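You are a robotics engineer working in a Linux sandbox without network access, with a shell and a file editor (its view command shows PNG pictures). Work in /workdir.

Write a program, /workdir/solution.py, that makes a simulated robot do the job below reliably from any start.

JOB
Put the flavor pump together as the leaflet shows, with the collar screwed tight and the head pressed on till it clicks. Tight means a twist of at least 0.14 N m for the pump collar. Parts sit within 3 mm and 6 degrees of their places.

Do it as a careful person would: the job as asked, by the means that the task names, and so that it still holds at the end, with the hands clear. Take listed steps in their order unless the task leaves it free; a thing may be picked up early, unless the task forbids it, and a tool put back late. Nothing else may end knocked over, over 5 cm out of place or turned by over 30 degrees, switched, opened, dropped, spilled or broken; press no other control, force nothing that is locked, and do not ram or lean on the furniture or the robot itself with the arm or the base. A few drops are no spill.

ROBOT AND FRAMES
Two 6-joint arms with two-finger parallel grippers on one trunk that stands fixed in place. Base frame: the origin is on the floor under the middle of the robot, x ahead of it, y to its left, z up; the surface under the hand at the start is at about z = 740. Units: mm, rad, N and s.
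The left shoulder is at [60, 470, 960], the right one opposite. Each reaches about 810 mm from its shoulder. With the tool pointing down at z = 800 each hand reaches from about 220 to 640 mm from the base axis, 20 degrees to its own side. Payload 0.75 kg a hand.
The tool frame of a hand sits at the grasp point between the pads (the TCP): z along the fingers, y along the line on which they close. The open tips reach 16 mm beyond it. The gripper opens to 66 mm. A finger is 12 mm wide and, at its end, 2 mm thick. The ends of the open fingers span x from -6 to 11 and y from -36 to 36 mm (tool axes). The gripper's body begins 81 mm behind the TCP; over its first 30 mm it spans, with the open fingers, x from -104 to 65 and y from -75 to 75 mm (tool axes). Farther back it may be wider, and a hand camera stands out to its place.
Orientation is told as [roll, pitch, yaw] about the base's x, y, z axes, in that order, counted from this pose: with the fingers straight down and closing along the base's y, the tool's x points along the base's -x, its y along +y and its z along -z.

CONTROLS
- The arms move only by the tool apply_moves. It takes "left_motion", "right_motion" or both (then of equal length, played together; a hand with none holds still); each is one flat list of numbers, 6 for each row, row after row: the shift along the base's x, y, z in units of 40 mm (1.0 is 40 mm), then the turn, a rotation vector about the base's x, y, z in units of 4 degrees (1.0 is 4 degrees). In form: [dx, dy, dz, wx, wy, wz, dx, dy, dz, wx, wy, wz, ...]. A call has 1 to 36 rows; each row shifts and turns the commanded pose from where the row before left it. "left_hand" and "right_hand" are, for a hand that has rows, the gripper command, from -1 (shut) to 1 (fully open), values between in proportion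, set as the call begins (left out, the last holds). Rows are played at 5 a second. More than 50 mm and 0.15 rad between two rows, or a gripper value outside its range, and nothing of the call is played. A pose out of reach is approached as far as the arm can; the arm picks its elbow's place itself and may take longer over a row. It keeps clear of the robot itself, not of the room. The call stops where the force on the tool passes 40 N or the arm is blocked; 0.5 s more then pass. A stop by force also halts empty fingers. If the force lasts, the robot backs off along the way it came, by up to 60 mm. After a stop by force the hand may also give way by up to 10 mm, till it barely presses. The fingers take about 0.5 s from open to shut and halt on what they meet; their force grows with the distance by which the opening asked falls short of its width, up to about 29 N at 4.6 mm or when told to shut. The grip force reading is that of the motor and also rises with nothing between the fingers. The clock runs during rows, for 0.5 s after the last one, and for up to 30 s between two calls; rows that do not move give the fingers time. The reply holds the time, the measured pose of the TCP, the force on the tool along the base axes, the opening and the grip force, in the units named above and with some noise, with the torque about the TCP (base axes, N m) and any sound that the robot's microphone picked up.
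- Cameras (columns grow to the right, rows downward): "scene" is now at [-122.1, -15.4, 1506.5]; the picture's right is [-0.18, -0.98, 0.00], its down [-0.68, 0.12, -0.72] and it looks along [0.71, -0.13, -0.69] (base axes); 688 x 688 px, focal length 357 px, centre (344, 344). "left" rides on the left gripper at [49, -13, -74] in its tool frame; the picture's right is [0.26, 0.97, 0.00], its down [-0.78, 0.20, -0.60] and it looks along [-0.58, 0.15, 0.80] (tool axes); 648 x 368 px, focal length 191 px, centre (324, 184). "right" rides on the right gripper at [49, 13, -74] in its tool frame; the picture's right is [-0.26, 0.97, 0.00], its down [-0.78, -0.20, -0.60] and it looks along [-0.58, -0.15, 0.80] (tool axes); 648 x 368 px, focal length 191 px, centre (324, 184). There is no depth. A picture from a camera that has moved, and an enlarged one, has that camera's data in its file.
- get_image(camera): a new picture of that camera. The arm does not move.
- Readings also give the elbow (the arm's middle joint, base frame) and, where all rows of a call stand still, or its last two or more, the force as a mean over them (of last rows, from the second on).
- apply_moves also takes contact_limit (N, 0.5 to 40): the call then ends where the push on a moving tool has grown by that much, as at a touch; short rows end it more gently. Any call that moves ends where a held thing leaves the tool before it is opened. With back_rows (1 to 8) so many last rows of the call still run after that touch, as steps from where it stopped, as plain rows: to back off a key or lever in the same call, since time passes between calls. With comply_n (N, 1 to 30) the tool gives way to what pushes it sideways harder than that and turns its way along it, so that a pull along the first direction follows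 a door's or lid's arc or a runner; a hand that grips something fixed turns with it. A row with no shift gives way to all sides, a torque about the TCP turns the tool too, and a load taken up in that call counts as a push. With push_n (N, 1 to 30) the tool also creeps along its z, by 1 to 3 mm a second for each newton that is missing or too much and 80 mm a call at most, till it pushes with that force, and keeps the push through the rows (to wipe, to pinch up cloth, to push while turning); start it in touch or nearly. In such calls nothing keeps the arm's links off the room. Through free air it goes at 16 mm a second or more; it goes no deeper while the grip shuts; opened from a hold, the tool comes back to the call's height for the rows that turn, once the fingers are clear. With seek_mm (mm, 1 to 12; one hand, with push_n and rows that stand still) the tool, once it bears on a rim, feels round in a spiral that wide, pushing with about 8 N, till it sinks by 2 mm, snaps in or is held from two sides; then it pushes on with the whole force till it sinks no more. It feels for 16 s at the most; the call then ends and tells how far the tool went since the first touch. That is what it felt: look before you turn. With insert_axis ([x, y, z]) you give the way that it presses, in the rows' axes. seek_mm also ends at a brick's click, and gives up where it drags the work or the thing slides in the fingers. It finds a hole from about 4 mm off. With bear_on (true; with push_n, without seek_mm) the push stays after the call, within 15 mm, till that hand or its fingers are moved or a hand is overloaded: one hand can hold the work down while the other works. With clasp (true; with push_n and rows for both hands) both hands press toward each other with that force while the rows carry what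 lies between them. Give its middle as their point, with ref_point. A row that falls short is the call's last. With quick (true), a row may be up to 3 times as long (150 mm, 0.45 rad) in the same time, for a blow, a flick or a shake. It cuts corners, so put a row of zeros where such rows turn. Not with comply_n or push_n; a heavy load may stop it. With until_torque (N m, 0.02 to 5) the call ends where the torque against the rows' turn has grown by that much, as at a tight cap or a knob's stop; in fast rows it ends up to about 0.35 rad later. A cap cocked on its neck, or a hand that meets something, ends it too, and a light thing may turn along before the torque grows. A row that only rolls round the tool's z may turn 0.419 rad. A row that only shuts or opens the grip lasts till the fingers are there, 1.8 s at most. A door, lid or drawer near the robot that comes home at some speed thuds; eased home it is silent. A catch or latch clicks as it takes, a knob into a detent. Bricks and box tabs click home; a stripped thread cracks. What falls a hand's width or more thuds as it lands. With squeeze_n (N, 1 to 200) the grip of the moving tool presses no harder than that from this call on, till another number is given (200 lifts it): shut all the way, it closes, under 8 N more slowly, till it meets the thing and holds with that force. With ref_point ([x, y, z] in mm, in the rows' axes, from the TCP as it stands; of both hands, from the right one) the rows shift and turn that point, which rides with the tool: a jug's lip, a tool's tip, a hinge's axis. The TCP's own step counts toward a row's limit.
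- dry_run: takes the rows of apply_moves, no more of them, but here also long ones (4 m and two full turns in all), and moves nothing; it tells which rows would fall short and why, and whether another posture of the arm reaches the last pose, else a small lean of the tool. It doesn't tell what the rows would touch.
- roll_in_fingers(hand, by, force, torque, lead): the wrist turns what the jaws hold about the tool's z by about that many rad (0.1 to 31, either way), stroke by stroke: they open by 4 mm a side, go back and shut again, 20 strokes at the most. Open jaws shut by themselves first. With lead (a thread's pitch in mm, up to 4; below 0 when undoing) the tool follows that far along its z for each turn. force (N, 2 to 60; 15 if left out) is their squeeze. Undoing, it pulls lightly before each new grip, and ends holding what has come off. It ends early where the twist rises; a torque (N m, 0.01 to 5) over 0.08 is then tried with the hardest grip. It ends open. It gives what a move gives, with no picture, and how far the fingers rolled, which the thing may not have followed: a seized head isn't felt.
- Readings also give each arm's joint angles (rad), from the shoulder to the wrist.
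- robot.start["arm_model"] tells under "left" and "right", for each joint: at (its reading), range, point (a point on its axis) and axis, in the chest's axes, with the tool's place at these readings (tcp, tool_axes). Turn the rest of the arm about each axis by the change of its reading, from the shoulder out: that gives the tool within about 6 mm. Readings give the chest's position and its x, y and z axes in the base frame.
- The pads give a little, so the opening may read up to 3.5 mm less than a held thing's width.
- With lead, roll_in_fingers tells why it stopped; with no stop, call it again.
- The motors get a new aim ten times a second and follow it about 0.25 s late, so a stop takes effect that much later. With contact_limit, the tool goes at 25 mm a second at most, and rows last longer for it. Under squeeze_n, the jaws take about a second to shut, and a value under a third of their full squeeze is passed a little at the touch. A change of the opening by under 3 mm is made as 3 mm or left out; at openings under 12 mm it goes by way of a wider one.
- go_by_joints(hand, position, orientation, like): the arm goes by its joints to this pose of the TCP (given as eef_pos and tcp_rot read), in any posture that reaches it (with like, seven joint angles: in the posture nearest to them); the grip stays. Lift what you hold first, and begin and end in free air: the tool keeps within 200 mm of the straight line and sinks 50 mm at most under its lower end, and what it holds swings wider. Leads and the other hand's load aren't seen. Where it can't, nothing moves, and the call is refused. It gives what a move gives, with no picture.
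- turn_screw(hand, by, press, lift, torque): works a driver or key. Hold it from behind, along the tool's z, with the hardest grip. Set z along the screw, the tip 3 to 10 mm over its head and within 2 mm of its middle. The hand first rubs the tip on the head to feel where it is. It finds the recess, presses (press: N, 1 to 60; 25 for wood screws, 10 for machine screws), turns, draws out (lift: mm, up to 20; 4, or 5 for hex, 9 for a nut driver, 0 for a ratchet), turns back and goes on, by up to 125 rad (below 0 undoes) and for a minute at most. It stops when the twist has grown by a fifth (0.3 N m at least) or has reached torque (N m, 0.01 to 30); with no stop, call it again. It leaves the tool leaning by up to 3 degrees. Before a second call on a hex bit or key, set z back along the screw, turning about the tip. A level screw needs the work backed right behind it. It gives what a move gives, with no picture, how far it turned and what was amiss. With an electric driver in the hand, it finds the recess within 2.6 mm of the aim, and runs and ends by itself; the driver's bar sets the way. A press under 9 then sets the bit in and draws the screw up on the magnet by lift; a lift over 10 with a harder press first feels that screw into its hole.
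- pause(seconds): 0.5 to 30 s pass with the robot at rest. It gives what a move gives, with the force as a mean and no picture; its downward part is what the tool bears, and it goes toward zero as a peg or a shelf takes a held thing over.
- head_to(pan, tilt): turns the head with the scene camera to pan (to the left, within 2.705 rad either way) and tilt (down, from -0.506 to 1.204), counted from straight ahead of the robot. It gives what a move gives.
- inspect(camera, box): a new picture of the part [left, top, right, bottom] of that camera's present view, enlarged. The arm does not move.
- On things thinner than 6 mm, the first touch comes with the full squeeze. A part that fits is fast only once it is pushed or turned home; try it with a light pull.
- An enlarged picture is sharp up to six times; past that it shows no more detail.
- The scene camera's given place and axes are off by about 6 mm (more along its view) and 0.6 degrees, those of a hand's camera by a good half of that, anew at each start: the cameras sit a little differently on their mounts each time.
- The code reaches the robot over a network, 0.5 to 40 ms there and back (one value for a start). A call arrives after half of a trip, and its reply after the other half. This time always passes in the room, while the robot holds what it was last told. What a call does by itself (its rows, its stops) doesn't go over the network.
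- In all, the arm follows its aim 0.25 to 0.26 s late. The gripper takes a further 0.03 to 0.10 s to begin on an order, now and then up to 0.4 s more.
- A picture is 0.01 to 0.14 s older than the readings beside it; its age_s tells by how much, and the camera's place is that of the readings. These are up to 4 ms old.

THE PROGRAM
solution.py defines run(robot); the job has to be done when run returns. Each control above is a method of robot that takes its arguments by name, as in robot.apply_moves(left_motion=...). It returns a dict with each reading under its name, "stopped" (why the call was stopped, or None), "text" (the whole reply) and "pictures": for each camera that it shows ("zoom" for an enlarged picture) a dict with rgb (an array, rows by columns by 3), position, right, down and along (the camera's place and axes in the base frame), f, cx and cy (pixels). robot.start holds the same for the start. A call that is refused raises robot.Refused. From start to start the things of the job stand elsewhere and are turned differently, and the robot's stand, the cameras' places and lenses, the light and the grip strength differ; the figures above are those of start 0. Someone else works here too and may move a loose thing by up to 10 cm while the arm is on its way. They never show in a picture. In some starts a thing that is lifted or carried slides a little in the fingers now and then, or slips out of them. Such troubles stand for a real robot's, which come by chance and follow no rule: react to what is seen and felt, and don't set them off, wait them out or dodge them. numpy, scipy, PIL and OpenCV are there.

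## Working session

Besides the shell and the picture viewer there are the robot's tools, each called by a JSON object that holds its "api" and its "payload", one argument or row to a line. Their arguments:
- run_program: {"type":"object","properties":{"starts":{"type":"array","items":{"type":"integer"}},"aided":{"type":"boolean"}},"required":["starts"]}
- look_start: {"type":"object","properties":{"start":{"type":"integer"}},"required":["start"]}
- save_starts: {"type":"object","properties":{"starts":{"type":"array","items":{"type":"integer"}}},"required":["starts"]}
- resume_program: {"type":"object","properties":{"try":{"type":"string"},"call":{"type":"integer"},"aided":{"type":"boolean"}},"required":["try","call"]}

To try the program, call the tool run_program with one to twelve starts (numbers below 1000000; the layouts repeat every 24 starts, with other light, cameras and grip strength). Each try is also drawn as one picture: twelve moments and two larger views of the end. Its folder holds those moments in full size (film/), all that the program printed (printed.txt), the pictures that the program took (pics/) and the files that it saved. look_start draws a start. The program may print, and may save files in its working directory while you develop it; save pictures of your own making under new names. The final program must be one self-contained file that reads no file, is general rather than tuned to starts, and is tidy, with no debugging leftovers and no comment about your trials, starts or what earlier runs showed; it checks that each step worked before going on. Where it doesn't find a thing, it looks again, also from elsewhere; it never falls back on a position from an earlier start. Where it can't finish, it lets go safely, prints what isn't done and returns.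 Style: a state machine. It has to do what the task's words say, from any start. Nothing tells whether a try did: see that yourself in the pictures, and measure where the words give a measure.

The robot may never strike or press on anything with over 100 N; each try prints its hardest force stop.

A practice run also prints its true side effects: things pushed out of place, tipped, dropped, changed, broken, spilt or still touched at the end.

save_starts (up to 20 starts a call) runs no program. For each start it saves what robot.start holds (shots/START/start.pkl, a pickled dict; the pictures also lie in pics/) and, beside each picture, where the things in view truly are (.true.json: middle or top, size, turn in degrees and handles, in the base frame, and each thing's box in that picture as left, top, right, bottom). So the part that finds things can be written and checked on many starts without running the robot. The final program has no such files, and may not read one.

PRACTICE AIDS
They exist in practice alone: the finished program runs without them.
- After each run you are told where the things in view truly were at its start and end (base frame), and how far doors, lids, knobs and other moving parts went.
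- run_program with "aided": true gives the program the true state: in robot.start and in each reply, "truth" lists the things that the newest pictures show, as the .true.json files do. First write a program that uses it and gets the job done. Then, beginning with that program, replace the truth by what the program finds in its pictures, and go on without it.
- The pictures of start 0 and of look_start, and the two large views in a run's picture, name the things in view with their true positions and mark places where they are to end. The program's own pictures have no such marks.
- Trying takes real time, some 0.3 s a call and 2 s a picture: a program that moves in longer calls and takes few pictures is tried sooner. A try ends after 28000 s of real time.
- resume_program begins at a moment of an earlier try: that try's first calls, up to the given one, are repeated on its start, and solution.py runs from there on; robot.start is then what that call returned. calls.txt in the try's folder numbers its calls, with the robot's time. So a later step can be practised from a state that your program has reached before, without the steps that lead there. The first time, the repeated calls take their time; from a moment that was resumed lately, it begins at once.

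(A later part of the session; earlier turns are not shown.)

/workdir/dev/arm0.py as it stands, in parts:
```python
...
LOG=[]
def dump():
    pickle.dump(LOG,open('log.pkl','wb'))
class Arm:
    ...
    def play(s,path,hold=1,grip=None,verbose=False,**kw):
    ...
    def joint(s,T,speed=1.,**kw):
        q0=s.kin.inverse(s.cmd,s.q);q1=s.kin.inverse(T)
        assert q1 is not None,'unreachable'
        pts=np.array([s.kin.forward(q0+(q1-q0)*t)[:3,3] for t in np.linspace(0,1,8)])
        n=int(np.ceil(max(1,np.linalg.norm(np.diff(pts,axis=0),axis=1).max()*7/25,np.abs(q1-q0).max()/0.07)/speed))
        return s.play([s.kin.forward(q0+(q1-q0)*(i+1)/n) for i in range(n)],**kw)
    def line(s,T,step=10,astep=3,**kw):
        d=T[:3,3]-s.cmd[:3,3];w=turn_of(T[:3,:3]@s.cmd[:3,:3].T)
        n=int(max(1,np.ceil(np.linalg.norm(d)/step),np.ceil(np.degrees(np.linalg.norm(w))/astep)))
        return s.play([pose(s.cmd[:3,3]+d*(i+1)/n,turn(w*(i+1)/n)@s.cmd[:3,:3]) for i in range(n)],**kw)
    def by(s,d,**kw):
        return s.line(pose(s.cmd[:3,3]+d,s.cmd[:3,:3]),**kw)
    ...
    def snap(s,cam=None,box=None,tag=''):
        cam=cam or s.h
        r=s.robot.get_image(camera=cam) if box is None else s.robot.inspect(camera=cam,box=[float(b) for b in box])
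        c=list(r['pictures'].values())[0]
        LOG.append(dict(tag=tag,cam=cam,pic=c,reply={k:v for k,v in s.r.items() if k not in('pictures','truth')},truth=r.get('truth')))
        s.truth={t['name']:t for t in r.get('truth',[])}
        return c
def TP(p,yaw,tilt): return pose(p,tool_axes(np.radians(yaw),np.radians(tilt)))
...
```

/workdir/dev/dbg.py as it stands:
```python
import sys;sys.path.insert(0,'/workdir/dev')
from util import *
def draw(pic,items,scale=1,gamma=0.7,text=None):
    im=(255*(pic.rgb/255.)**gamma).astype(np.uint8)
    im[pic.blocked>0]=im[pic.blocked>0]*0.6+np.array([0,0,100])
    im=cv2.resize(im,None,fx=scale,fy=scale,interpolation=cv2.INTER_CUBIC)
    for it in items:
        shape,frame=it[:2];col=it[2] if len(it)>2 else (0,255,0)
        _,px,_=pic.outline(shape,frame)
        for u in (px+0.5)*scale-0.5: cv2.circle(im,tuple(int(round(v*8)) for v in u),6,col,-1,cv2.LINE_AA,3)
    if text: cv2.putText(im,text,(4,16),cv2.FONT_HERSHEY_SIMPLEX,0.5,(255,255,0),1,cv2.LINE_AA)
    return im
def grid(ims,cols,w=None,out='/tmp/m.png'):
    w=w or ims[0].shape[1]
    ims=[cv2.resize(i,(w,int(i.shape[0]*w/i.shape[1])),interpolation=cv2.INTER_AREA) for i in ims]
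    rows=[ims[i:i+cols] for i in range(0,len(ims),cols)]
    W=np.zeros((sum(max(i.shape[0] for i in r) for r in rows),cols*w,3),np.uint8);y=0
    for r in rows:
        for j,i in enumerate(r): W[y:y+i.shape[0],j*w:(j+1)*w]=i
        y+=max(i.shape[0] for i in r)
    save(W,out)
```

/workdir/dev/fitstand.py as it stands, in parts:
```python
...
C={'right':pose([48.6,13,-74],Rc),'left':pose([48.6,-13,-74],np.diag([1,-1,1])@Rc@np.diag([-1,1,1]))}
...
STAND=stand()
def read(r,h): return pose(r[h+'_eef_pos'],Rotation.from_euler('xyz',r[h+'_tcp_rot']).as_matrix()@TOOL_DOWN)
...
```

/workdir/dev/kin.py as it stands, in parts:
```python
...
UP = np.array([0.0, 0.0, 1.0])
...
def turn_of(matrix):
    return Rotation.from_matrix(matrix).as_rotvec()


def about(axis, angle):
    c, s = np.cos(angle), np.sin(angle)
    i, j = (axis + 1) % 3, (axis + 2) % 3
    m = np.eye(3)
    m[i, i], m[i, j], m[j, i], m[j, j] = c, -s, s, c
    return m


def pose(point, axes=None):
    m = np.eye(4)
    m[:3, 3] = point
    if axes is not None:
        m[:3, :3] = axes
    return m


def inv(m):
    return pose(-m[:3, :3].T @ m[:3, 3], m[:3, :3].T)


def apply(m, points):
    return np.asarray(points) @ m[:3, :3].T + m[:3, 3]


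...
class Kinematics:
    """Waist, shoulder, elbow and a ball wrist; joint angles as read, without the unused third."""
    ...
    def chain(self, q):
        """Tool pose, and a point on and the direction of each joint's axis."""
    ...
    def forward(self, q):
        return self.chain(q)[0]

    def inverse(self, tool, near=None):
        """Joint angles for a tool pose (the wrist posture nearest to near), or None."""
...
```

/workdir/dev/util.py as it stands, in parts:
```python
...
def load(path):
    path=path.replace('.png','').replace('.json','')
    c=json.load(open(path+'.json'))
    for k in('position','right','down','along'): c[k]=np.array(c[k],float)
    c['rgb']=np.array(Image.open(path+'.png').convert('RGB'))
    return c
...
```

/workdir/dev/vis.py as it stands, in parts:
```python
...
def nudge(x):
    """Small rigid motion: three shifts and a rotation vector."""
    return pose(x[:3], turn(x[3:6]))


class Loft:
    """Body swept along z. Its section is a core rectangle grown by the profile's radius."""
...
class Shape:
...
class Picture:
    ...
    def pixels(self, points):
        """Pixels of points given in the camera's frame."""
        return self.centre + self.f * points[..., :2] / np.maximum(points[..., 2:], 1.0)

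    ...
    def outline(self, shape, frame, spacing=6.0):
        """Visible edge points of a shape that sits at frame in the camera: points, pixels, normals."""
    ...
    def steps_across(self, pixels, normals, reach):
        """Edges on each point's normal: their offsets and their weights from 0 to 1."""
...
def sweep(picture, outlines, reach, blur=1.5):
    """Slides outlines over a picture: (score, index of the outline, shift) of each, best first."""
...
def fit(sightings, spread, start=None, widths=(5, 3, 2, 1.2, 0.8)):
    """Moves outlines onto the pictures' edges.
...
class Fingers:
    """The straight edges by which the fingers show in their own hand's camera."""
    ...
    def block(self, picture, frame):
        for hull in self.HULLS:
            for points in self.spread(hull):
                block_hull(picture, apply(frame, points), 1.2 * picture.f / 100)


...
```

View /tmp/m.png

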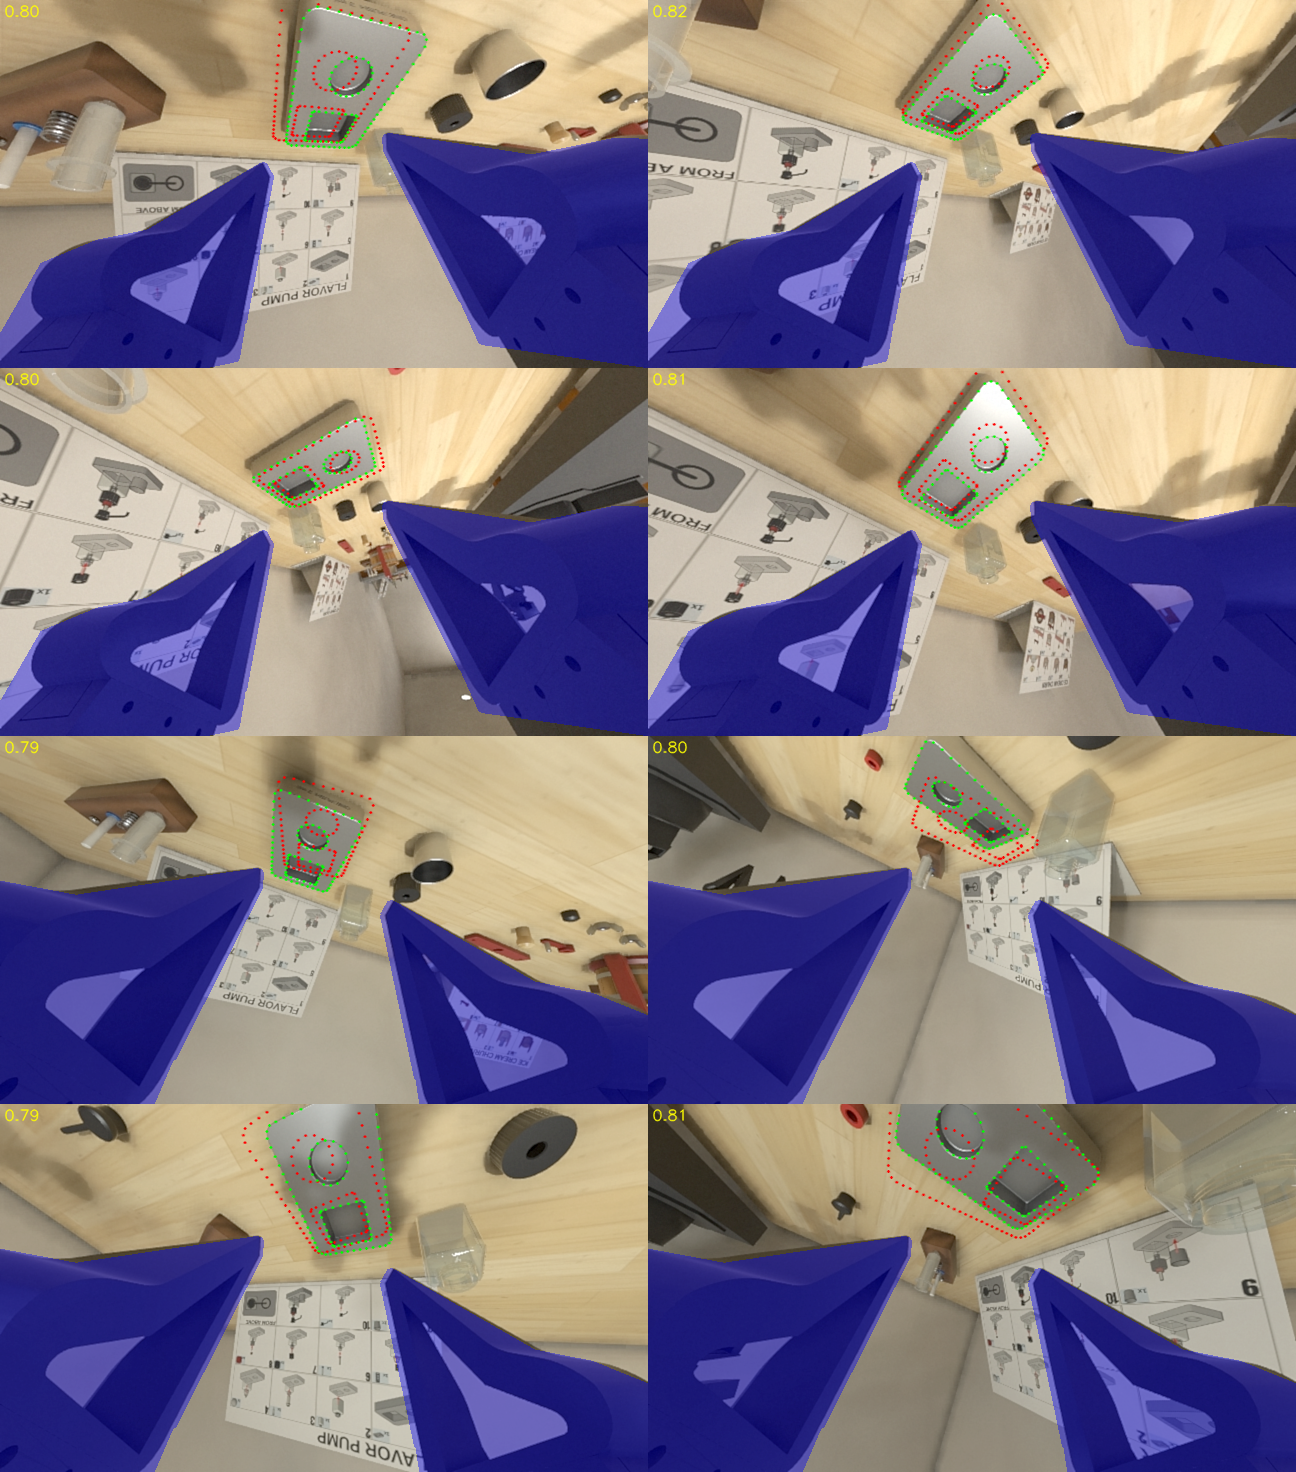

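```bash
cd /workdir; cat > /tmp/b.py <<'EOF'
import sys;sys.path.insert(0,'/workdir/dev')
from fitstand import *
D=pickle.load(open('/tmp/standfits.pkl','rb'))
# refine the stand's geometry
from scipy.optimize import least_squares
pics=[]
for d in D[::2]:
    p=Picture(d['pic']);Fingers(66).block(p,inv(d['M']));pics.append((p,inv(d['T']@nudge(d['x'])@d['M'])@d['S']))
def part(k): 
    return [Shape([Loft([(4,8),(4,30)],rims=[1],core=(25.5,25.5),at=(0,42.5,0),sides=False)]),Shape([Loft([(21.5,20),(21.5,30)],rims=[1],at=(0,-34.7,0),sides=False)]),Shape([Loft([(12,0),(12,30)],rims=[1],core=(43,73),sides=False)])][k]
for k in range(3):
    A=[];b=[]
    for p,F in pics:
        P,px,n=p.outline(part(k),F);o,w=p.steps_across(px,n,2)
        i=w.argmax(1);j=np.arange(len(i));ok=w[j,i]>.6
        c=[np.array([0,42.5,30]),np.array([0,-34.7,30]),np.array([0,0,30])][k]
        dirs=[np.array([1.,0,0])+0*P,np.array([0,1.,0])+0*P,(P-c)*[1,0,0]/[29.5,21.5,55][k],(P-c)*[0,1,0]/[29.5,21.5,85][k]]
        A.append(np.column_stack([((p.pixels(apply(F,P+.01*dd))-px)*n).sum(1)/.01 for dd in dirs])[ok]);b.append(o[j,i][ok])
    A=np.vstack(A);b=np.concatenate(b);s=least_squares(lambda x:A@x-b,np.zeros(4),loss='cauchy',f_scale=.4);print(k,s.x,s.fun.std())
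EOF
python3 /tmp/b.py
cat > /tmp/c.py <<'EOF'
import sys;sys.path.insert(0,'/workdir/dev')
from fitstand import *
from scipy.optimize import least_squares
D=pickle.load(open('/tmp/standfits.pkl','rb'))
am=pickle.load(open('shots/0/start.pkl','rb'))['arm_model']
def torque(K,q):
    T,P,A=K.chain(q)
    masses=[((P[1]+P[2])/2,0.8,2),((P[2]+P[3])/2,0.7,3),(T[:3,3]-T[:3,2]*115-T[:3,0]*10,0.9,6)]
    return np.array([sum(A[j]@np.cross(c-P[j],[0,0,-9.81*m])/1000 for c,m,n in masses if j<n) for j in range(6)])
for run in sorted({d['run'] for d in D}):
  for h in('right','left'):
    K=Kinematics(am[h],np.array([0,0,960.]))
    ds=[d for d in D if d['run']==run and d['h']==h and d['sh']>.7]
    print(run,h,len(ds))
    for name,use in(('off',[1,0,0,0]),('off+comp',[1,1,0,0]),('off+tool',[1,0,0,1]),('off+comp+base',[1,1,1,0]),('all',[1,1,1,1])):
        sig=np.r_[np.ones(6)*.05*use[0],np.array([0,.01,.01,.05,.05,.05])*use[1],np.array([5,5,5,.01,.01,.01])*use[2],np.array([5,5,5,.05,.05,.05])*use[3],.5,.5,.005]
        def errs(z):
            x=z*sig;E=[]
            for d in ds:
                q=K.inverse(d['T'],d['q'])
                Tt=pose(K.shoulder)@nudge(x[12:18])@pose(-K.shoulder)@K.forward(q+x[:6]+x[6:12]*torque(K,q))@nudge(x[18:24])
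                S2=d['S']@pose([x[24],x[25],0],about(2,x[26]))
                e=inv(Tt)@S2@inv(d['S'])@d['T']@nudge(d['x']);E.append(np.r_[e[:3,3],turn_of(e[:3,:3])])
            return np.array(E)
        W=[np.linalg.cholesky(np.linalg.inv(np.linalg.inv(d['info'])+np.diag([.3,.3,.3,.002,.002,.002])**2)).T for d in ds]
        s=least_squares(lambda z:np.r_[z,np.concatenate([w@e for w,e in zip(W,errs(z))])],np.zeros(27),max_nfev=5)
        E=errs(s.x);x=s.x*sig
        print('  %-14s'%name,'chi %.2f'%s.fun[27:].std(),(E*[1,1,1,57.3,57.3,57.3]).std(0),np.degrees(x[:6]),*([np.degrees(x[6:12])] if use[1] else []),*([x[18:24]*[1,1,1,57,57,57]] if use[3] else []))
EOF
python3 /tmp/c.py
```

```text
0 [ 0.03 -0.27 -0.52 -1.02] 0.5247086688184187
1 [ 0.01 -0.43 -0.35 -0.46] 0.6855323890755063
2 [-0.03  0.27  0.1   0.29] 0.3225380356894887
runs/006_start0 right 16
  off            chi 0.78 [1.35 1.27 1.01 0.31 0.37 0.19] [-0.88 -0.09 -0.21  1.29  2.5  -1.12]
  off+comp       chi 0.65 [1.37 1.14 0.74 0.28 0.39 0.28] [-0.9   0.42  0.38  1.35  2.68 -1.09] [-0.   -0.04 -0.27  0.51  0.46  0.17]
  off+tool       chi 0.59 [1.24 1.12 0.78 0.32 0.34 0.21] [-1.06 -0.07 -0.29  1.42  2.52 -0.8 ] [-0.24 -0.24 -0.49 -0.53  0.32 -0.8 ]
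  off+comp+base  chi 0.46 [1.07 0.85 0.79 0.21 0.37 0.16] [-0.83  0.95 -0.    1.27  2.45 -1.71] [ 0.   -0.04 -0.08  0.76  0.46  0.06]
  all            chi 0.36 [1.01 0.64 0.48 0.16 0.32 0.15] [-0.91  0.28  0.19  1.39  2.67 -0.86] [ 0.   -0.01 -0.09  0.21  0.05  0.  ] [ 1.86  0.31 -1.4  -0.27 -0.02 -0.86]
runs/006_start0 left 16
  off            chi 0.75 [1.2  1.79 0.64 0.43 0.3  0.16] [-1.9  -1.01  0.94  5.67 -0.63  4.07]
  off+comp       chi 0.59 [1.22 1.85 0.7  0.47 0.31 0.19] [-1.9  -2.32  1.55  5.64 -0.78  4.17] [-0.    0.12 -0.04  0.55  0.38  0.09]
  off+tool       chi 0.47 [1.16 0.87 0.52 0.24 0.26 0.18] [-1.87 -0.34  0.21  5.62 -0.23  2.07] [ 1.82  1.02 -4.19  0.27 -0.35 -2.06]
  off+comp+base  chi 0.39 [0.88 1.56 0.48 0.43 0.22 0.2 ] [-1.68 -0.24  0.81  5.6  -0.58  3.9 ] [-0.    0.03 -0.15  0.36  0.26  0.04]
  all            chi 0.33 [0.89 1.11 0.38 0.29 0.2  0.18] [-1.61 -0.53  0.78  5.6  -0.32  1.98] [ 0.    0.03 -0.17  0.04 -0.04  0.01] [ 1.06  0.35 -2.65  0.01 -0.23 -1.97]
runs/006_start1 right 16
  off            chi 0.66 [0.78 1.26 0.51 0.34 0.28 0.12] [-0.19 -0.84  1.1   0.42 -0.84 -0.69]
  off+comp       chi 0.54 [0.84 1.16 0.46 0.36 0.27 0.2 ] [-0.18 -1.14  1.36  0.43 -0.85 -0.64] [ 0.    0.03 -0.06  0.57  0.57  0.2 ]
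  off+tool       chi 0.36 [0.7  0.88 0.42 0.26 0.22 0.13] [-0.29 -0.54  0.75  0.51 -0.63 -0.51] [ 0.62 -0.42 -1.92 -0.4   0.14 -0.51]
  off+comp+base  chi 0.40 [0.71 0.86 0.4  0.28 0.21 0.11] [-0.31  0.04  1.07  0.41 -0.95 -1.06] [-0.   -0.   -0.05  0.74  0.64  0.06]
  all            chi 0.31 [0.64 0.7  0.35 0.23 0.18 0.1 ] [-0.48 -0.8   1.37  0.49 -0.78 -0.62] [ 0.    0.03 -0.09  0.05  0.21 -0.01] [ 1.13 -0.07 -1.02 -0.26  0.15 -0.62]
runs/006_start1 left 16
  off            chi 0.42 [1.15 0.85 0.8  0.21 0.27 0.1 ] [ 0.28 -0.11  0.16 -1.16  0.62 -0.98]
  off+comp       chi 0.40 [1.17 0.79 0.78 0.21 0.27 0.11] [ 0.29  0.06  0.17 -1.17  0.66 -0.96] [ 0.   -0.01 -0.04  0.14  0.14  0.04]
  off+tool       chi 0.37 [1.19 0.77 0.78 0.2  0.26 0.11] [ 0.26 -0.08  0.1  -1.15  0.67 -0.54] [ 0.19  0.63 -0.31  0.25  0.04  0.54]
  off+comp+base  chi 0.37 [1.21 0.76 0.8  0.19 0.28 0.1 ] [ 0.47  0.34  0.09 -1.18  0.6  -1.03] [-0.   -0.01  0.01  0.3   0.18  0.01]
  all            chi 0.31 [1.12 0.62 0.76 0.16 0.26 0.11] [ 0.45  0.    0.04 -1.16  0.79 -0.52] [ 0.   -0.    0.02 -0.09 -0.11 -0.01] [ 0.9   0.66 -1.68  0.22 -0.03  0.51]
runs/006_start6 right 16
  off            chi 0.64 [1.31 1.47 0.88 0.39 0.51 0.13] [-1.66 -0.68  0.55  3.78  0.78  0.18]
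  off+comp       chi 0.59 [1.31 1.39 0.83 0.38 0.51 0.19] [-1.66 -0.9   1.16  3.8   0.8   0.24] [ 0.    0.03 -0.18  0.32  0.41  0.13]
  off+tool       chi 0.47 [1.3  0.68 0.66 0.18 0.48 0.1 ] [-1.73 -0.12  0.12  3.84  1.   -0.  ] [-0.2   0.43 -3.64 -0.08 -0.06 -0.  ]
  off+comp+base  chi 0.54 [1.34 1.1  0.83 0.31 0.53 0.11] [-1.5  -0.01  0.96  3.78  0.64  0.13] [ 0.    0.02 -0.11  0.57  0.53  0.01]
  all            chi 0.38 [1.13 0.41 0.59 0.13 0.41 0.09] [-1.55 -0.54  0.58  3.87  1.06  0.01] [-0.    0.03 -0.06 -0.37 -0.12 -0.03] [ 0.73  0.51 -4.82 -0.12 -0.    0.01]
runs/006_start6 left 16
  off            chi 0.49 [1.51 1.06 0.55 0.23 0.33 0.15] [ 0.04 -0.3   0.64 -0.85  0.46  2.35]
  off+comp       chi 0.42 [1.52 0.99 0.62 0.21 0.33 0.15] [ 0.05 -0.11  0.88 -0.88  0.49  2.45] [ 0.   -0.01 -0.11  0.31  0.36  0.04]
  off+tool       chi 0.44 [1.58 1.   0.54 0.22 0.33 0.14] [ 0.1  -0.32  0.52 -0.92  0.55  1.26] [ 0.51  0.49  0.2   0.01  0.2  -1.25]
  off+comp+base  chi 0.40 [1.55 0.88 0.58 0.2  0.33 0.14] [ 0.3  -0.1   0.89 -0.88  0.4   2.61] [-0.   -0.   -0.05  0.49  0.4   0.02]
  all            chi 0.37 [1.53 0.8  0.52 0.17 0.32 0.15] [ 0.33 -0.39  0.92 -0.91  0.59  1.32] [-0.    0.02 -0.09 -0.    0.11  0.  ] [ 0.57  0.21 -1.43 -0.04  0.18 -1.31]
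```

```bash
cd /workdir
cat dev/kin.py dev/arm0.py > solution.py; cat >> solution.py <<'EOF'
def run(robot):
    L=Arm(robot,'left');R=Arm(robot,'right')
    L.joint(TP([300,330,960],-30,10))
    rec=[]
    def go(A,qs,tag,hold=2):
        A.play([A.kin.forward(q) for q in qs],hold=hold);rec.append((tag,qs[-1].copy(),A.q,A.r['clock']))
    for P in(TP([560,-30,920],42,38),TP([400,-250,820],30,10)):
        R.joint(P);q0=R.kin.inverse(P)
        for k in list(range(0,12))+list(range(12,-12,-1))+list(range(-12,1)):
            go(R,[q0+k*np.array([.0015,.003,-.003,.004,.004,.004])],'step')
        go(R,[q0],'wait',hold=30)
        for n in(1,3,10,1,3,10):
          for s in(1,-1):
            d=s*np.array([.012,.03,-.03,.03,.03,.03])
            go(R,[q0+d]*2+[q0+d*(1-(i+1)/n) for i in range(n)],'app%d %d'%(n,s))
    pickle.dump(rec,open('rec.pkl','wb'))
EOF
```

```text
(no output)
```

{"api": "run_program", "payload": {
  "starts": [0,1],
  "aided": true
}}

```text
start 0: the program ran to its end; ended at 188 s after 127 calls; force stops 0; side effects: none; picture: runs/008_start0/film.png
truly, at the start (base frame, mm): pump stand middle [537.0, 1.0, 755.0], turned -89.0 degrees; square pump jar middle [621.0, 121.0, 792.0], turned -82.0 degrees; pump barrel middle [565.0, -218.0, 801.0], turned -62.0 degrees; return spring middle [589.0, -262.0, 781.0], turned -62.0 degrees; pump plunger middle [610.0, -302.0, 800.0], turned -62.0 degrees; dose ring middle [406.0, -75.0, 747.0], turned -78.0 degrees; dosing cup middle [458.0, 155.0, 766.0], turned -104.0 degrees; pump collar middle [537.0, 179.0, 757.0], turned -117.0 degrees; pump head middle [383.0, -293.0, 754.0], turned -10.0 degrees; hub cap middle [468.0, 445.0, 748.0], turned -90.0 degrees; drying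 block middle [598.0, -279.0, 757.0], turned -62.0 degrees; crank grip middle [543.0, 460.0, 760.0], turned -90.0 degrees; wing nut middle [463.0, 515.0, 750.0], turned -20.0 degrees
truly, at the end (base frame, mm): pump stand middle [537.0, 1.0, 755.0], turned -89.0 degrees; square pump jar middle [621.0, 121.0, 792.0], turned -82.0 degrees; pump barrel middle [565.0, -218.0, 801.0], turned -62.0 degrees; return spring middle [589.0, -262.0, 781.0], turned -62.0 degrees; dose ring middle [406.0, -75.0, 747.0], turned -78.0 degrees; dosing cup middle [458.0, 155.0, 766.0], turned -104.0 degrees; pump collar middle [537.0, 179.0, 757.0], turned -117.0 degrees; pump head middle [383.0, -293.0, 754.0], turned -10.0 degrees; drying block middle [598.0, -279.0, 757.0], turned -62.0 degrees; wing nut middle [463.0, 515.0, 750.0], turned -20.0 degrees; crank grip middle [543.0, 460.0, 760.0], turned -90.0 degrees; wing nut middle [463.0, 590.0, 750.0], turned -70.0 degrees; flavor pump leaflet middle [804.0, -91.0, 873.0], turned -92.0 degrees; churn bridge middle [628.0, 515.0, 746.0], turned -93.0 degrees

start 1: the program ran to its end; ended at 190 s after 127 calls; force stops 0; side effects: none; picture: runs/008_start1/film.png
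truly, at the start (base frame, mm): pump stand middle [500.0, -46.0, 755.0], turned -112.0 degrees; square pump jar middle [580.0, 109.0, 792.0], turned -79.0 degrees; pump barrel middle [572.0, -201.0, 801.0], turned -59.0 degrees; return spring middle [598.0, -244.0, 781.0], turned -59.0 degrees; pump plunger middle [621.0, -282.0, 800.0], turned -59.0 degrees; dose ring middle [347.0, -132.0, 747.0], turned -117.0 degrees; dosing cup middle [490.0, 106.0, 766.0], turned -90.0 degrees; pump collar middle [547.0, 199.0, 757.0], turned -126.0 degrees; pump head middle [419.0, -275.0, 754.0], turned 6.0 degrees; drying block middle [608.0, -261.0, 757.0], turned -59.0 degrees; hub cap middle [468.0, 445.0, 748.0], turned -90.0 degrees
truly, at the end (base frame, mm): pump stand middle [500.0, -46.0, 755.0], turned -112.0 degrees; square pump jar middle [580.0, 109.0, 792.0], turned -79.0 degrees; pump barrel middle [572.0, -201.0, 801.0], turned -59.0 degrees; return spring middle [598.0, -244.0, 781.0], turned -59.0 degrees; pump plunger middle [621.0, -282.0, 800.0], turned -59.0 degrees; dose ring middle [347.0, -132.0, 747.0], turned -117.0 degrees; dosing cup middle [490.0, 106.0, 766.0], turned -90.0 degrees; pump collar middle [547.0, 199.0, 757.0], turned -126.0 degrees; pump head middle [419.0, -275.0, 754.0], turned 6.0 degrees; drying block middle [608.0, -261.0, 757.0], turned -59.0 degrees; hub cap middle [468.0, 445.0, 748.0], turned -90.0 degrees; wing nut middle [463.0, 515.0, 750.0], turned -20.0 degrees; crank grip middle [543.0, 460.0, 760.0], turned -90.0 degrees; wing nut middle [463.0, 590.0, 750.0], turned -70.0 degrees; churn crank middle [545.0, 562.0, 754.0], turned -85.0 degrees; churn bridge middle [628.0, 515.0, 746.0], turned -93.0 degrees
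```

```bash
cd /workdir; cat > /tmp/a.py <<'EOF'
import pickle,numpy as np
np.set_printoptions(precision=1,suppress=True,linewidth=170)
rec=pickle.load(open('runs/008_start0/rec.pkl','rb'))
n=len(rec)//2
r=rec[:n];q0=r[0][1]
for i,(tag,c,q,t) in enumerate(r):
    if tag!='step' or i%2==0: print(tag,(c-q0)*1000,'q',(q-q0)*1000,'lag',(c-q)*1000)
for run in('008_start0','008_start1'):
    rec=pickle.load(open(f'runs/{run}/rec.pkl','rb'))
    for r in(rec[:n],rec[n:]):
        a=np.array([(c-q)*1000 for tag,c,q,t in r if tag=='app10 1']);b=np.array([(c-q)*1000 for tag,c,q,t in r if tag=='app10 -1'])
        print(run,'half',(b-a).mean(0)/2,'mid',(a+b).mean(0)/2)
EOF
python3 /tmp/a.py; python3 -c "import matplotlib" 
```

```text
step [0. 0. 0. 0. 0. 0.] q [ -5.1  -5.7  23.5  17.8 -13.3 -13.9] lag [  5.1   5.7 -23.5 -17.8  13.3  13.9]
step [ 3.  6. -6.  8.  8.  8.] q [ -3.1  -3.7  25.5  26.8  -8.3 -13.9] lag [  6.1   9.7 -31.5 -18.8  16.3  21.9]
step [  6.  12. -12.  16.  16.  16.] q [ -2.1   7.3  11.5  38.8  10.7 -13.9] lag [  8.1   4.7 -23.5 -22.8   5.3  29.9]
step [  9.  18. -18.  24.  24.  24.] q [ 1.9  8.3 11.5 45.8  9.7  0.1] lag [  7.1   9.7 -29.5 -21.8  14.3  23.9]
step [ 12.  24. -24.  32.  32.  32.] q [ 6.9 17.3  1.5 45.8 23.7 18.1] lag [  5.1   6.7 -25.5 -13.8   8.3  13.9]
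step [ 15.  30. -30.  40.  40.  40.] q [ 8.9 22.3 -2.5 61.8 30.7 21.1] lag [  6.1   7.7 -27.5 -21.8   9.3  18.9]
step [ 18.  36. -36.  48.  48.  48.] q [ 10.9  31.3 -12.5  66.8  38.7  21.1] lag [  7.1   4.7 -23.5 -18.8   9.3  26.9]
step [ 15.  30. -30.  40.  40.  40.] q [ 10.9  33.3 -12.5  63.8  37.7  21.1] lag [  4.1  -3.3 -17.5 -23.8   2.3  18.9]
step [ 12.  24. -24.  32.  32.  32.] q [10.9 33.3 -4.5 54.8 21.7 21.1] lag [  1.1  -9.3 -19.5 -22.8  10.3  10.9]
step [  9.  18. -18.  24.  24.  24.] q [ 6.9 33.3 -0.5 45.8 14.7  7.1] lag [  2.1 -15.3 -17.5 -21.8   9.3  16.9]
step [  6.  12. -12.  16.  16.  16.] q [ 4.9 31.3 -0.5 35.8 12.7  7.1] lag [  1.1 -19.3 -11.5 -19.8   3.3   8.9]
step [ 3.  6. -6.  8.  8.  8.] q [  1.9  31.3   8.5  33.8   0.7 -11.9] lag [  1.1 -25.3 -14.5 -25.8   7.3  19.9]
step [0. 0. 0. 0. 0. 0.] q [ -0.1  29.3  14.5  19.8  -8.3 -13.9] lag [  0.1 -29.3 -14.5 -19.8   8.3  13.9]
step [-3. -6.  6. -8. -8. -8.] q [ -7.1  22.3  18.5  19.8 -11.3 -32.9] lag [  4.1 -28.3 -12.5 -27.8   3.3  24.9]
step [ -6. -12.  12. -16. -16. -16.] q [-10.1  17.3  23.5   9.8 -17.3 -34.9] lag [  4.1 -29.3 -11.5 -25.8   1.3  18.9]
step [ -9. -18.  18. -24. -24. -24.] q [-12.1  10.3  30.5  -1.2 -29.3 -48.9] lag [  3.1 -28.3 -12.5 -22.8   5.3  24.9]
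step [-12. -24.  24. -32. -32. -32.] q [-14.1   5.3  32.5 -10.2 -31.3 -50.9] lag [  2.1 -29.3  -8.5 -21.8  -0.7  18.9]
step [-15. -30.  30. -40. -40. -40.] q [-17.1   3.3  35.5 -18.2 -36.3 -51.9] lag [  2.1 -33.3  -5.5 -21.8  -3.7  11.9]
step [-18. -36.  36. -48. -48. -48.] q [-21.1  -1.7  35.5 -16.2 -39.3 -72.9] lag [  3.1 -34.3   0.5 -31.8  -8.7  24.9]
step [-15. -30.  30. -40. -40. -40.] q [-21.1  -6.7  51.5 -18.2 -52.3 -58.9] lag [  6.1 -23.3 -21.5 -21.8  12.3  18.9]
step [-12. -24.  24. -32. -32. -32.] q [-19.1  -6.7  44.5 -15.2 -36.3 -57.9] lag [  7.1 -17.3 -20.5 -16.8   4.3  25.9]
step [ -9. -18.  18. -24. -24. -24.] q [-16.1  -8.7  41.5   0.8 -32.3 -51.9] lag [  7.1  -9.3 -23.5 -24.8   8.3  27.9]
step [ -6. -12.  12. -16. -16. -16.] q [-16.1  -8.7  35.5   9.8 -25.3 -43.9] lag [ 10.1  -3.3 -23.5 -25.8   9.3  27.9]
step [-3. -6.  6. -8. -8. -8.] q [-10.1  -6.7  28.5  14.8 -18.3 -39.9] lag [  7.1   0.7 -22.5 -22.8  10.3  31.9]
step [0. 0. 0. 0. 0. 0.] q [ -7.1  -5.7  21.5  16.8  -8.3 -18.9] lag [  7.1   5.7 -21.5 -16.8   8.3  18.9]
wait [0. 0. 0. 0. 0. 0.] q [ -5.1  -3.7  20.5  16.8 -10.3 -18.9] lag [  5.1   3.7 -20.5 -16.8  10.3  18.9]
app1 1 [0. 0. 0. 0. 0. 0.] q [ -0.1  19.3   8.5  26.8  -6.3 -15.9] lag [  0.1 -19.3  -8.5 -26.8   6.3  15.9]
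app1 -1 [0. 0. 0. 0. 0. 0.] q [ -2.1   5.3  32.5  16.8 -18.3 -16.9] lag [  2.1  -5.3 -32.5 -16.8  18.3  16.9]
app3 1 [0. 0. 0. 0. 0. 0.] q [ -2.1  15.3  18.5  23.8  -6.3 -18.9] lag [  2.1 -15.3 -18.5 -23.8   6.3  18.9]
app3 -1 [0. 0. 0. 0. 0. 0.] q [ -5.1  -1.7  34.5  12.8 -11.3 -16.9] lag [  5.1   1.7 -34.5 -12.8  11.3  16.9]
app10 1 [0. 0. 0. 0. 0. 0.] q [ -2.1  15.3   8.5  21.8  -1.3 -13.9] lag [  2.1 -15.3  -8.5 -21.8   1.3  13.9]
app10 -1 [0. 0. 0. 0. 0. 0.] q [ -7.1  -1.7  27.5  14.8 -10.3 -25.9] lag [  7.1   1.7 -27.5 -14.8  10.3  25.9]
app1 1 [0. 0. 0. 0. 0. 0.] q [ -3.1  14.3  16.5  21.8  -4.3 -18.9] lag [  3.1 -14.3 -16.5 -21.8   4.3  18.9]
app1 -1 [0. 0. 0. 0. 0. 0.] q [ -9.1   0.3  18.5  23.8  -3.3 -29.9] lag [  9.1  -0.3 -18.5 -23.8   3.3  29.9]
app3 1 [0. 0. 0. 0. 0. 0.] q [ -2.1  21.3  11.5  23.8   0.7 -13.9] lag [  2.1 -21.3 -11.5 -23.8  -0.7  13.9]
app3 -1 [0. 0. 0. 0. 0. 0.] q [ -7.1   0.3  32.5  17.8 -17.3 -20.9] lag [  7.1  -0.3 -32.5 -17.8  17.3  20.9]
app10 1 [0. 0. 0. 0. 0. 0.] q [ -3.1  22.3   8.5  28.8  -3.3 -18.9] lag [  3.1 -22.3  -8.5 -28.8   3.3  18.9]
app10 -1 [0. 0. 0. 0. 0. 0.] q [ -9.1  -3.7  23.5  26.8 -10.3 -34.9] lag [  9.1   3.7 -23.5 -26.8  10.3  34.9]
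008_start0 half [ 2.8 10.8 -8.5  2.3  4.   7. ] mid [  5.3  -8.  -17.  -23.    6.3  23.4]
008_start0 half [ 2.  12.5 -8.2  0.5  4.3  3.2] mid [  8.1   2.2 -12.  -18.3   1.7  27. ]
008_start1 half [ 2.8 12.3 -6.   2.2  2.   4. ] mid [  6.3 -12.6 -11.7 -25.5   2.1  26.9]
008_start1 half [ 2.5 12.3 -8.   1.5  3.8  3.8] mid [  8.6   3.9 -10.4 -25.3  -2.2  30.5]Traceback (most recent call last):
  File "<string>", line 1, in <module>
    import matplotlib
ModuleNotFoundError: No module named 'matplotlib'
```

```bash
cd /workdir; cat dev/kin.py dev/arm0.py > solution.py; cat >> solution.py <<'EOF'
def run(robot):
    L=Arm(robot,'left');R=Arm(robot,'right')
    L.joint(TP([300,330,960],-30,10))
    rec=[]
    def note(tag,pic=False):
        rec.append((tag,R.cmd.copy(),R.read(),R.q,R.r['clock'],R.r['right_wrist_force']))
        if pic: R.snap(tag=tag);LOG[-1]['i']=len(rec)-1
    P=TP([540,-35,900],42,33)
    R.joint(P);note('first',1)
    f=np.array([.743,.669,0]);l=np.array([-.669,.743,0])
    for i in range(6): R.play([R.cmd],hold=2);note('zero',1)
    for i in range(4): R.r=robot.pause(seconds=2);note('pause',1)
    for name,d in(('z',-UP),('f',f),('l',l)):
        for s in(1,-1):
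            for i in range(8): R.by(d*s,hold=2);note(name+str(s),1)
    for i in range(6):
        R.by(UP*25+l*5,hold=1);R.line(P,step=3,hold=2);note('rep',1)
    pickle.dump(rec,open('rec.pkl','wb'));dump()
EOF
cat > /tmp/a.py <<'EOF'
import sys;sys.path.insert(0,'/workdir/dev')
from fitstand import *
run=sys.argv[1]
rec=pickle.load(open(run+'/rec.pkl','rb'));log=pickle.load(open(run+'/log.pkl','rb'))
t=[t for e in log for t in e['truth'] if t['name']=='pump stand'][0]
S=pose([*t['centre'][:2],740],about(2,np.radians(t['yaw'])))
h='right'
x,_,sh=fit(lambda x:[(Picture(log[0]['pic']),Fingers(66),inv(C[h]@nudge(x)))],[2,2,3.5,.005,.005,.005],widths=(6,4,2,1.2,.8));M=C[h]@nudge(x)
B=np.array([[.743,.669,0],[-.669,.743,0],[0,0,1]])
E=None
for e in log:
    tag,cmd,T,q,clk,F=rec[e['i']];pic=Picture(e['pic']);Fingers(66).block(pic,inv(M))
    if E is None:
        frame=lambda x:inv(T@nudge(x)@M)@S
        s,i,d=sweep(pic,[pic.outline(STAND,frame(np.zeros(6)))[1:]],25)[0]
        x0=np.zeros(6);x0[:3]=-M[:3,:3]@np.r_[d,0]*(frame(x0)@[0,0,30,1])[2]/pic.f
        x,info,sh=fit(lambda x:[(pic,STAND,frame(x))],[15,15,15,.08,.08,.08],x0,widths=(4,3,2,1.2,.8,.8));E=nudge(x);c0,T0=cmd,T;W0=T@E
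    x,info,sh=fit(lambda x:[(pic,STAND,inv(T@E@nudge(x)@M)@S)],[2,2,2,.003,.003,.003],widths=(2,1.2,.8,.8))
    W=T@E@nudge(x)
    with np.printoptions(precision=1): print('%-6s'%tag,'cmd',B@(cmd-c0)[:3,3],'read',B@(T-T0)[:3,3],'true',B@(W-W0)[:3,3],'rot',B@np.degrees(turn_of(T[:3,:3]@T0[:3,:3].T)),'%.2f'%sh[0])
EOF
```

```text
(no output)
```

{"api": "run_program", "payload": {
  "starts": [0],
  "aided": true
}}

```text
start 0: the program ran to its end; ended at 104 s after 137 calls; force stops 0; side effects: none; picture: runs/009_start0/film.png
truly, at the start (base frame, mm): pump stand middle [537.0, 1.0, 755.0], turned -89.0 degrees; square pump jar middle [621.0, 121.0, 792.0], turned -82.0 degrees; pump barrel middle [565.0, -218.0, 801.0], turned -62.0 degrees; return spring middle [589.0, -262.0, 781.0], turned -62.0 degrees; pump plunger middle [610.0, -302.0, 800.0], turned -62.0 degrees; dose ring middle [406.0, -75.0, 747.0], turned -78.0 degrees; dosing cup middle [458.0, 155.0, 766.0], turned -104.0 degrees; pump collar middle [537.0, 179.0, 757.0], turned -117.0 degrees; pump head middle [383.0, -293.0, 754.0], turned -10.0 degrees; hub cap middle [468.0, 445.0, 748.0], turned -90.0 degrees; drying block middle [598.0, -279.0, 757.0], turned -62.0 degrees; crank grip middle [543.0, 460.0, 760.0], turned -90.0 degrees; wing nut middle [463.0, 515.0, 750.0], turned -20.0 degrees
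truly, at the end (base frame, mm): pump stand middle [537.0, 1.0, 755.0], turned -89.0 degrees; square pump jar middle [621.0, 121.0, 792.0], turned -82.0 degrees; pump barrel middle [565.0, -218.0, 801.0], turned -62.0 degrees; return spring middle [589.0, -262.0, 781.0], turned -62.0 degrees; pump plunger middle [610.0, -302.0, 800.0], turned -62.0 degrees; dose ring middle [406.0, -75.0, 747.0], turned -78.0 degrees; dosing cup middle [458.0, 155.0, 766.0], turned -104.0 degrees; pump collar middle [537.0, 179.0, 757.0], turned -117.0 degrees; pump head middle [383.0, -293.0, 754.0], turned -10.0 degrees; flavor pump leaflet middle [804.0, -91.0, 873.0], turned -92.0 degrees; drying block middle [598.0, -279.0, 757.0], turned -62.0 degrees; hub cap middle [468.0, 445.0, 748.0], turned -90.0 degrees; wing nut middle [463.0, 515.0, 750.0], turned -20.0 degrees; crank grip middle [543.0, 460.0, 760.0], turned -90.0 degrees; wing nut middle [463.0, 590.0, 750.0], turned -70.0 degrees; churn bridge middle [628.0, 515.0, 746.0], turned -93.0 degrees
```

```bash
cd /workdir; python3 /tmp/a.py $(ls -d runs/*_start0 | tail -n 1)
```

```text
first  cmd [0. 0. 0.] read [0. 0. 0.] true [-0. -0.  0.] rot [0. 0. 0.] 0.79
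zero   cmd [0. 0. 0.] read [0.3 0.1 0.1] true [0.3 0.  0.1] rot [ 0.  -0.1  0. ] 0.79
zero   cmd [0. 0. 0.] read [0.6 0.2 0.2] true [0.6 0.1 0.1] rot [ 0.  -0.1  0. ] 0.79
zero   cmd [0. 0. 0.] read [0.9 0.1 0.4] true [0.8 0.1 0.3] rot [ 0.  -0.1  0. ] 0.80
zero   cmd [0. 0. 0.] read [1.  0.3 0.4] true [0.9 0.2 0.3] rot [ 0.  -0.1  0. ] 0.80
zero   cmd [0. 0. 0.] read [1.2 0.3 0.4] true [1.  0.3 0.3] rot [-0.  -0.2  0. ] 0.79
zero   cmd [0. 0. 0.] read [1.3 0.3 0.4] true [1.1 0.4 0.4] rot [-0.  -0.2  0. ] 0.78
pause  cmd [0. 0. 0.] read [1.2 0.3 0.6] true [1.3 0.5 0.4] rot [-0.  -0.2  0. ] 0.79
pause  cmd [0. 0. 0.] read [1.4 0.4 0.5] true [1.5 0.5 0.4] rot [-0.  -0.2  0. ] 0.80
pause  cmd [0. 0. 0.] read [1.5 0.4 0.4] true [1.5 0.4 0.1] rot [ 0.1 -0.3  0.1] 0.80
pause  cmd [0. 0. 0.] read [1.7 0.5 0.3] true [ 1.7  0.5 -0. ] rot [ 0.1 -0.3  0.1] 0.81
z1     cmd [ 0.  0. -1.] read [1.7 0.5 0.2] true [1.8 0.7 0. ] rot [-0.  -0.3  0.1] 0.80
z1     cmd [ 0.  0. -2.] read [1.9 0.6 0.1] true [1.8 0.7 0.1] rot [-0.  -0.3  0.1] 0.79
z1     cmd [ 0.  0. -3.] read [2.  0.6 0.1] true [ 2.   0.7 -0. ] rot [-0.  -0.3  0.1] 0.80
z1     cmd [ 0.  0. -4.] read [2.4 0.5 0.1] true [ 2.4  0.7 -0.1] rot [-0.  -0.4  0.1] 0.79
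z1     cmd [ 0.  0. -5.] read [3.9 0.6 0.4] true [3.7 0.6 0.2] rot [-0.  -0.8  0.1] 0.80
z1     cmd [ 0.  0. -6.] read [3.8 0.6 0. ] true [ 3.6  0.6 -0.1] rot [-0.  -0.8  0.2] 0.80
z1     cmd [ 0.  0. -7.] read [ 3.4  0.8 -2.1] true [ 3.4  0.6 -2.3] rot [-0.  -0.6  0.2] 0.79
z1     cmd [ 0.  0. -8.] read [ 3.6  0.8 -2.2] true [ 3.6  0.6 -2.5] rot [-0.  -0.7  0.2] 0.79
z-1    cmd [ 0.  0. -7.] read [ 3.6  0.8 -2.6] true [ 3.5  0.6 -2.9] rot [-0.  -0.7  0.2] 0.80
z-1    cmd [ 0.  0. -6.] read [ 3.6  0.7 -3.1] true [ 3.6  0.7 -3.2] rot [-0.  -0.6  0.2] 0.79
z-1    cmd [ 0.  0. -5.] read [ 3.5  0.7 -3.4] true [ 3.4  0.7 -3.5] rot [-0.  -0.6  0.2] 0.78
z-1    cmd [ 0.  0. -4.] read [ 3.4  0.7 -3.6] true [ 3.1  0.7 -3.7] rot [-0.  -0.6  0.2] 0.78
z-1    cmd [ 0.  0. -3.] read [ 2.7  0.6 -4.1] true [ 2.5  0.8 -4.2] rot [-0.  -0.4  0.2] 0.80
z-1    cmd [ 0.  0. -2.] read [ 2.5  0.7 -4.1] true [ 2.4  0.8 -4.1] rot [-0.  -0.3  0.2] 0.79
z-1    cmd [ 0.  0. -1.] read [ 2.4  0.7 -4.2] true [ 2.2  0.8 -4.2] rot [-0.  -0.2  0.2] 0.79
z-1    cmd [0. 0. 0.] read [ 2.4  0.7 -4.1] true [ 2.3  0.8 -4.1] rot [-0.  -0.2  0.2] 0.79
f1     cmd [ 1. -0.  0.] read [ 2.7  0.8 -2.3] true [ 2.6  0.6 -2.5] rot [ 0.1 -0.1  0.3] 0.78
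f1     cmd [ 2. -0.  0.] read [3.8 0.8 0.1] true [ 3.7  0.6 -0.2] rot [ 0.1 -0.4  0.3] 0.80
f1     cmd [ 3. -0.  0.] read [5.  1.  0.8] true [5.1 0.7 0.6] rot [ 0.1 -0.4  0.3] 0.79
f1     cmd [ 4. -0.  0.] read [5.2 1.  0.9] true [5.3 0.7 0.7] rot [ 0.1 -0.4  0.3] 0.78
f1     cmd [ 5. -0.  0.] read [5.9 1.  1.3] true [6.  0.8 1.2] rot [ 0.1 -0.4  0.3] 0.80
f1     cmd [ 6. -0.  0.] read [7.1 0.9 1.4] true [7.3 0.7 1.3] rot [ 0.1 -0.4  0.3] 0.80
f1     cmd [ 7. -0.  0.] read [8.4 0.9 0.9] true [8.5 0.7 0.8] rot [ 0.1 -0.4  0.3] 0.79
f1     cmd [ 8. -0.  0.] read [9.3 1.1 1. ] true [9.4 0.7 0.7] rot [ 0.1 -0.5  0.3] 0.80
f-1    cmd [ 7. -0.  0.] read [9.6 0.8 1. ] true [9.7 0.4 0.8] rot [-0.1 -0.5  0.3] 0.80
f-1    cmd [ 6. -0.  0.] read [10.   0.5  1. ] true [9.7 0.3 0.6] rot [-0.1 -0.6  0.2] 0.80
f-1    cmd [ 5. -0.  0.] read [ 7.8  0.4 -3.9] true [ 7.6  0.5 -4. ] rot [-0.1 -0.2  0.2] 0.80
f-1    cmd [ 4. -0.  0.] read [ 7.6  0.4 -4. ] true [ 7.5  0.5 -4.2] rot [-0.1 -0.2  0.2] 0.79
f-1    cmd [ 3. -0.  0.] read [ 5.4  0.6 -8.3] true [ 5.3  0.5 -8.4] rot [-0.1  0.3  0.2] 0.78
f-1    cmd [ 2. -0.  0.] read [ 4.4  0.3 -9.9] true [  4.3   0.6 -10.2] rot [-0.1  0.4  0.2] 0.78
f-1    cmd [ 1. -0.  0.] read [  3.1   0.4 -12.3] true [  3.    0.6 -12.5] rot [-0.1  0.6  0.2] 0.78
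f-1    cmd [0. 0. 0.] read [  1.5   0.5 -14.2] true [  1.5   0.6 -14.5] rot [-0.1  0.9  0.2] 0.78
l1     cmd [0. 1. 0.] read [  0.7   0.8 -15.4] true [  0.7   0.9 -15.4] rot [-0.1  0.9  0.2] 0.78
l1     cmd [0. 2. 0.] read [  0.7   2.2 -15. ] true [  0.6   2.1 -15.3] rot [-0.1  0.8  0.2] 0.78
l1     cmd [0. 3. 0.] read [  0.8   2.4 -14.7] true [  0.8   2.2 -14.8] rot [-0.1  0.8  0.2] 0.77
l1     cmd [0. 4. 0.] read [  0.8   5.2 -14.3] true [  0.9   5.1 -14.4] rot [-0.1  0.8  0.2] 0.77
l1     cmd [0. 5. 0.] read [  0.9   5.2 -14. ] true [  0.9   5.1 -14.2] rot [-0.1  0.7  0.2] 0.78
l1     cmd [0. 6. 0.] read [  1.2   5.1 -13.6] true [  1.    5.1 -13.8] rot [-0.1  0.7  0.2] 0.78
l1     cmd [0. 7. 0.] read [  1.5   6.  -13. ] true [  1.4   5.8 -13.3] rot [-0.1  0.6  0.2] 0.78
l1     cmd [0. 8. 0.] read [  1.5   8.4 -12.8] true [  1.4   8.1 -13. ] rot [-0.1  0.6  0.3] 0.79
l-1    cmd [0. 7. 0.] read [  1.5   8.4 -12.5] true [  1.2   8.1 -12.9] rot [-0.1  0.5  0.3] 0.78
l-1    cmd [0. 6. 0.] read [  1.4   8.4 -12.3] true [  1.2   8.1 -12.6] rot [-0.1  0.5  0.3] 0.78
l-1    cmd [0. 5. 0.] read [  1.3   8.2 -12.2] true [  1.3   8.  -12.2] rot [-0.1  0.5  0.3] 0.78
l-1    cmd [0. 4. 0.] read [  1.3   7.  -11.8] true [  1.4   6.8 -12. ] rot [-0.1  0.5  0.3] 0.78
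l-1    cmd [0. 3. 0.] read [  1.6   5.8 -11.6] true [  1.3   5.6 -11.8] rot [-0.1  0.4  0.3] 0.78
l-1    cmd [0. 2. 0.] read [  1.5   4.4 -11.4] true [  1.4   4.2 -11.6] rot [-0.1  0.4  0.3] 0.78
l-1    cmd [0. 1. 0.] read [  1.6   4.  -11.2] true [  1.4   3.8 -11.4] rot [-0.1  0.4  0.3] 0.78
l-1    cmd [0. 0. 0.] read [  1.4   2.5 -10.8] true [  1.4   2.3 -11.2] rot [-0.1  0.4  0.2] 0.79
rep    cmd [-0. -0.  0.] read [4.4 1.9 1.7] true [4.3 1.9 1.5] rot [-0.1 -0.6  0.2] 0.80
rep    cmd [-0. -0.  0.] read [4.4 2.1 2.7] true [4.3 2.  2.4] rot [-0.1 -0.7  0.3] 0.79
rep    cmd [-0. -0.  0.] read [ 2.9  2.1 -0.6] true [ 2.8  1.8 -0.8] rot [-0.1 -0.5  0.3] 0.79
rep    cmd [-0. -0.  0.] read [4.5 0.2 3. ] true [4.5 0.2 2.7] rot [-0.1 -0.8  0.3] 0.81
rep    cmd [-0. -0.  0.] read [4.2 1.6 2. ] true [4.1 1.4 1.9] rot [-0.1 -0.8  0.3] 0.80
rep    cmd [-0. -0.  0.] read [5.  1.4 3.7] true [5.  1.1 3.4] rot [-0.1 -0.9  0.3] 0.80
```

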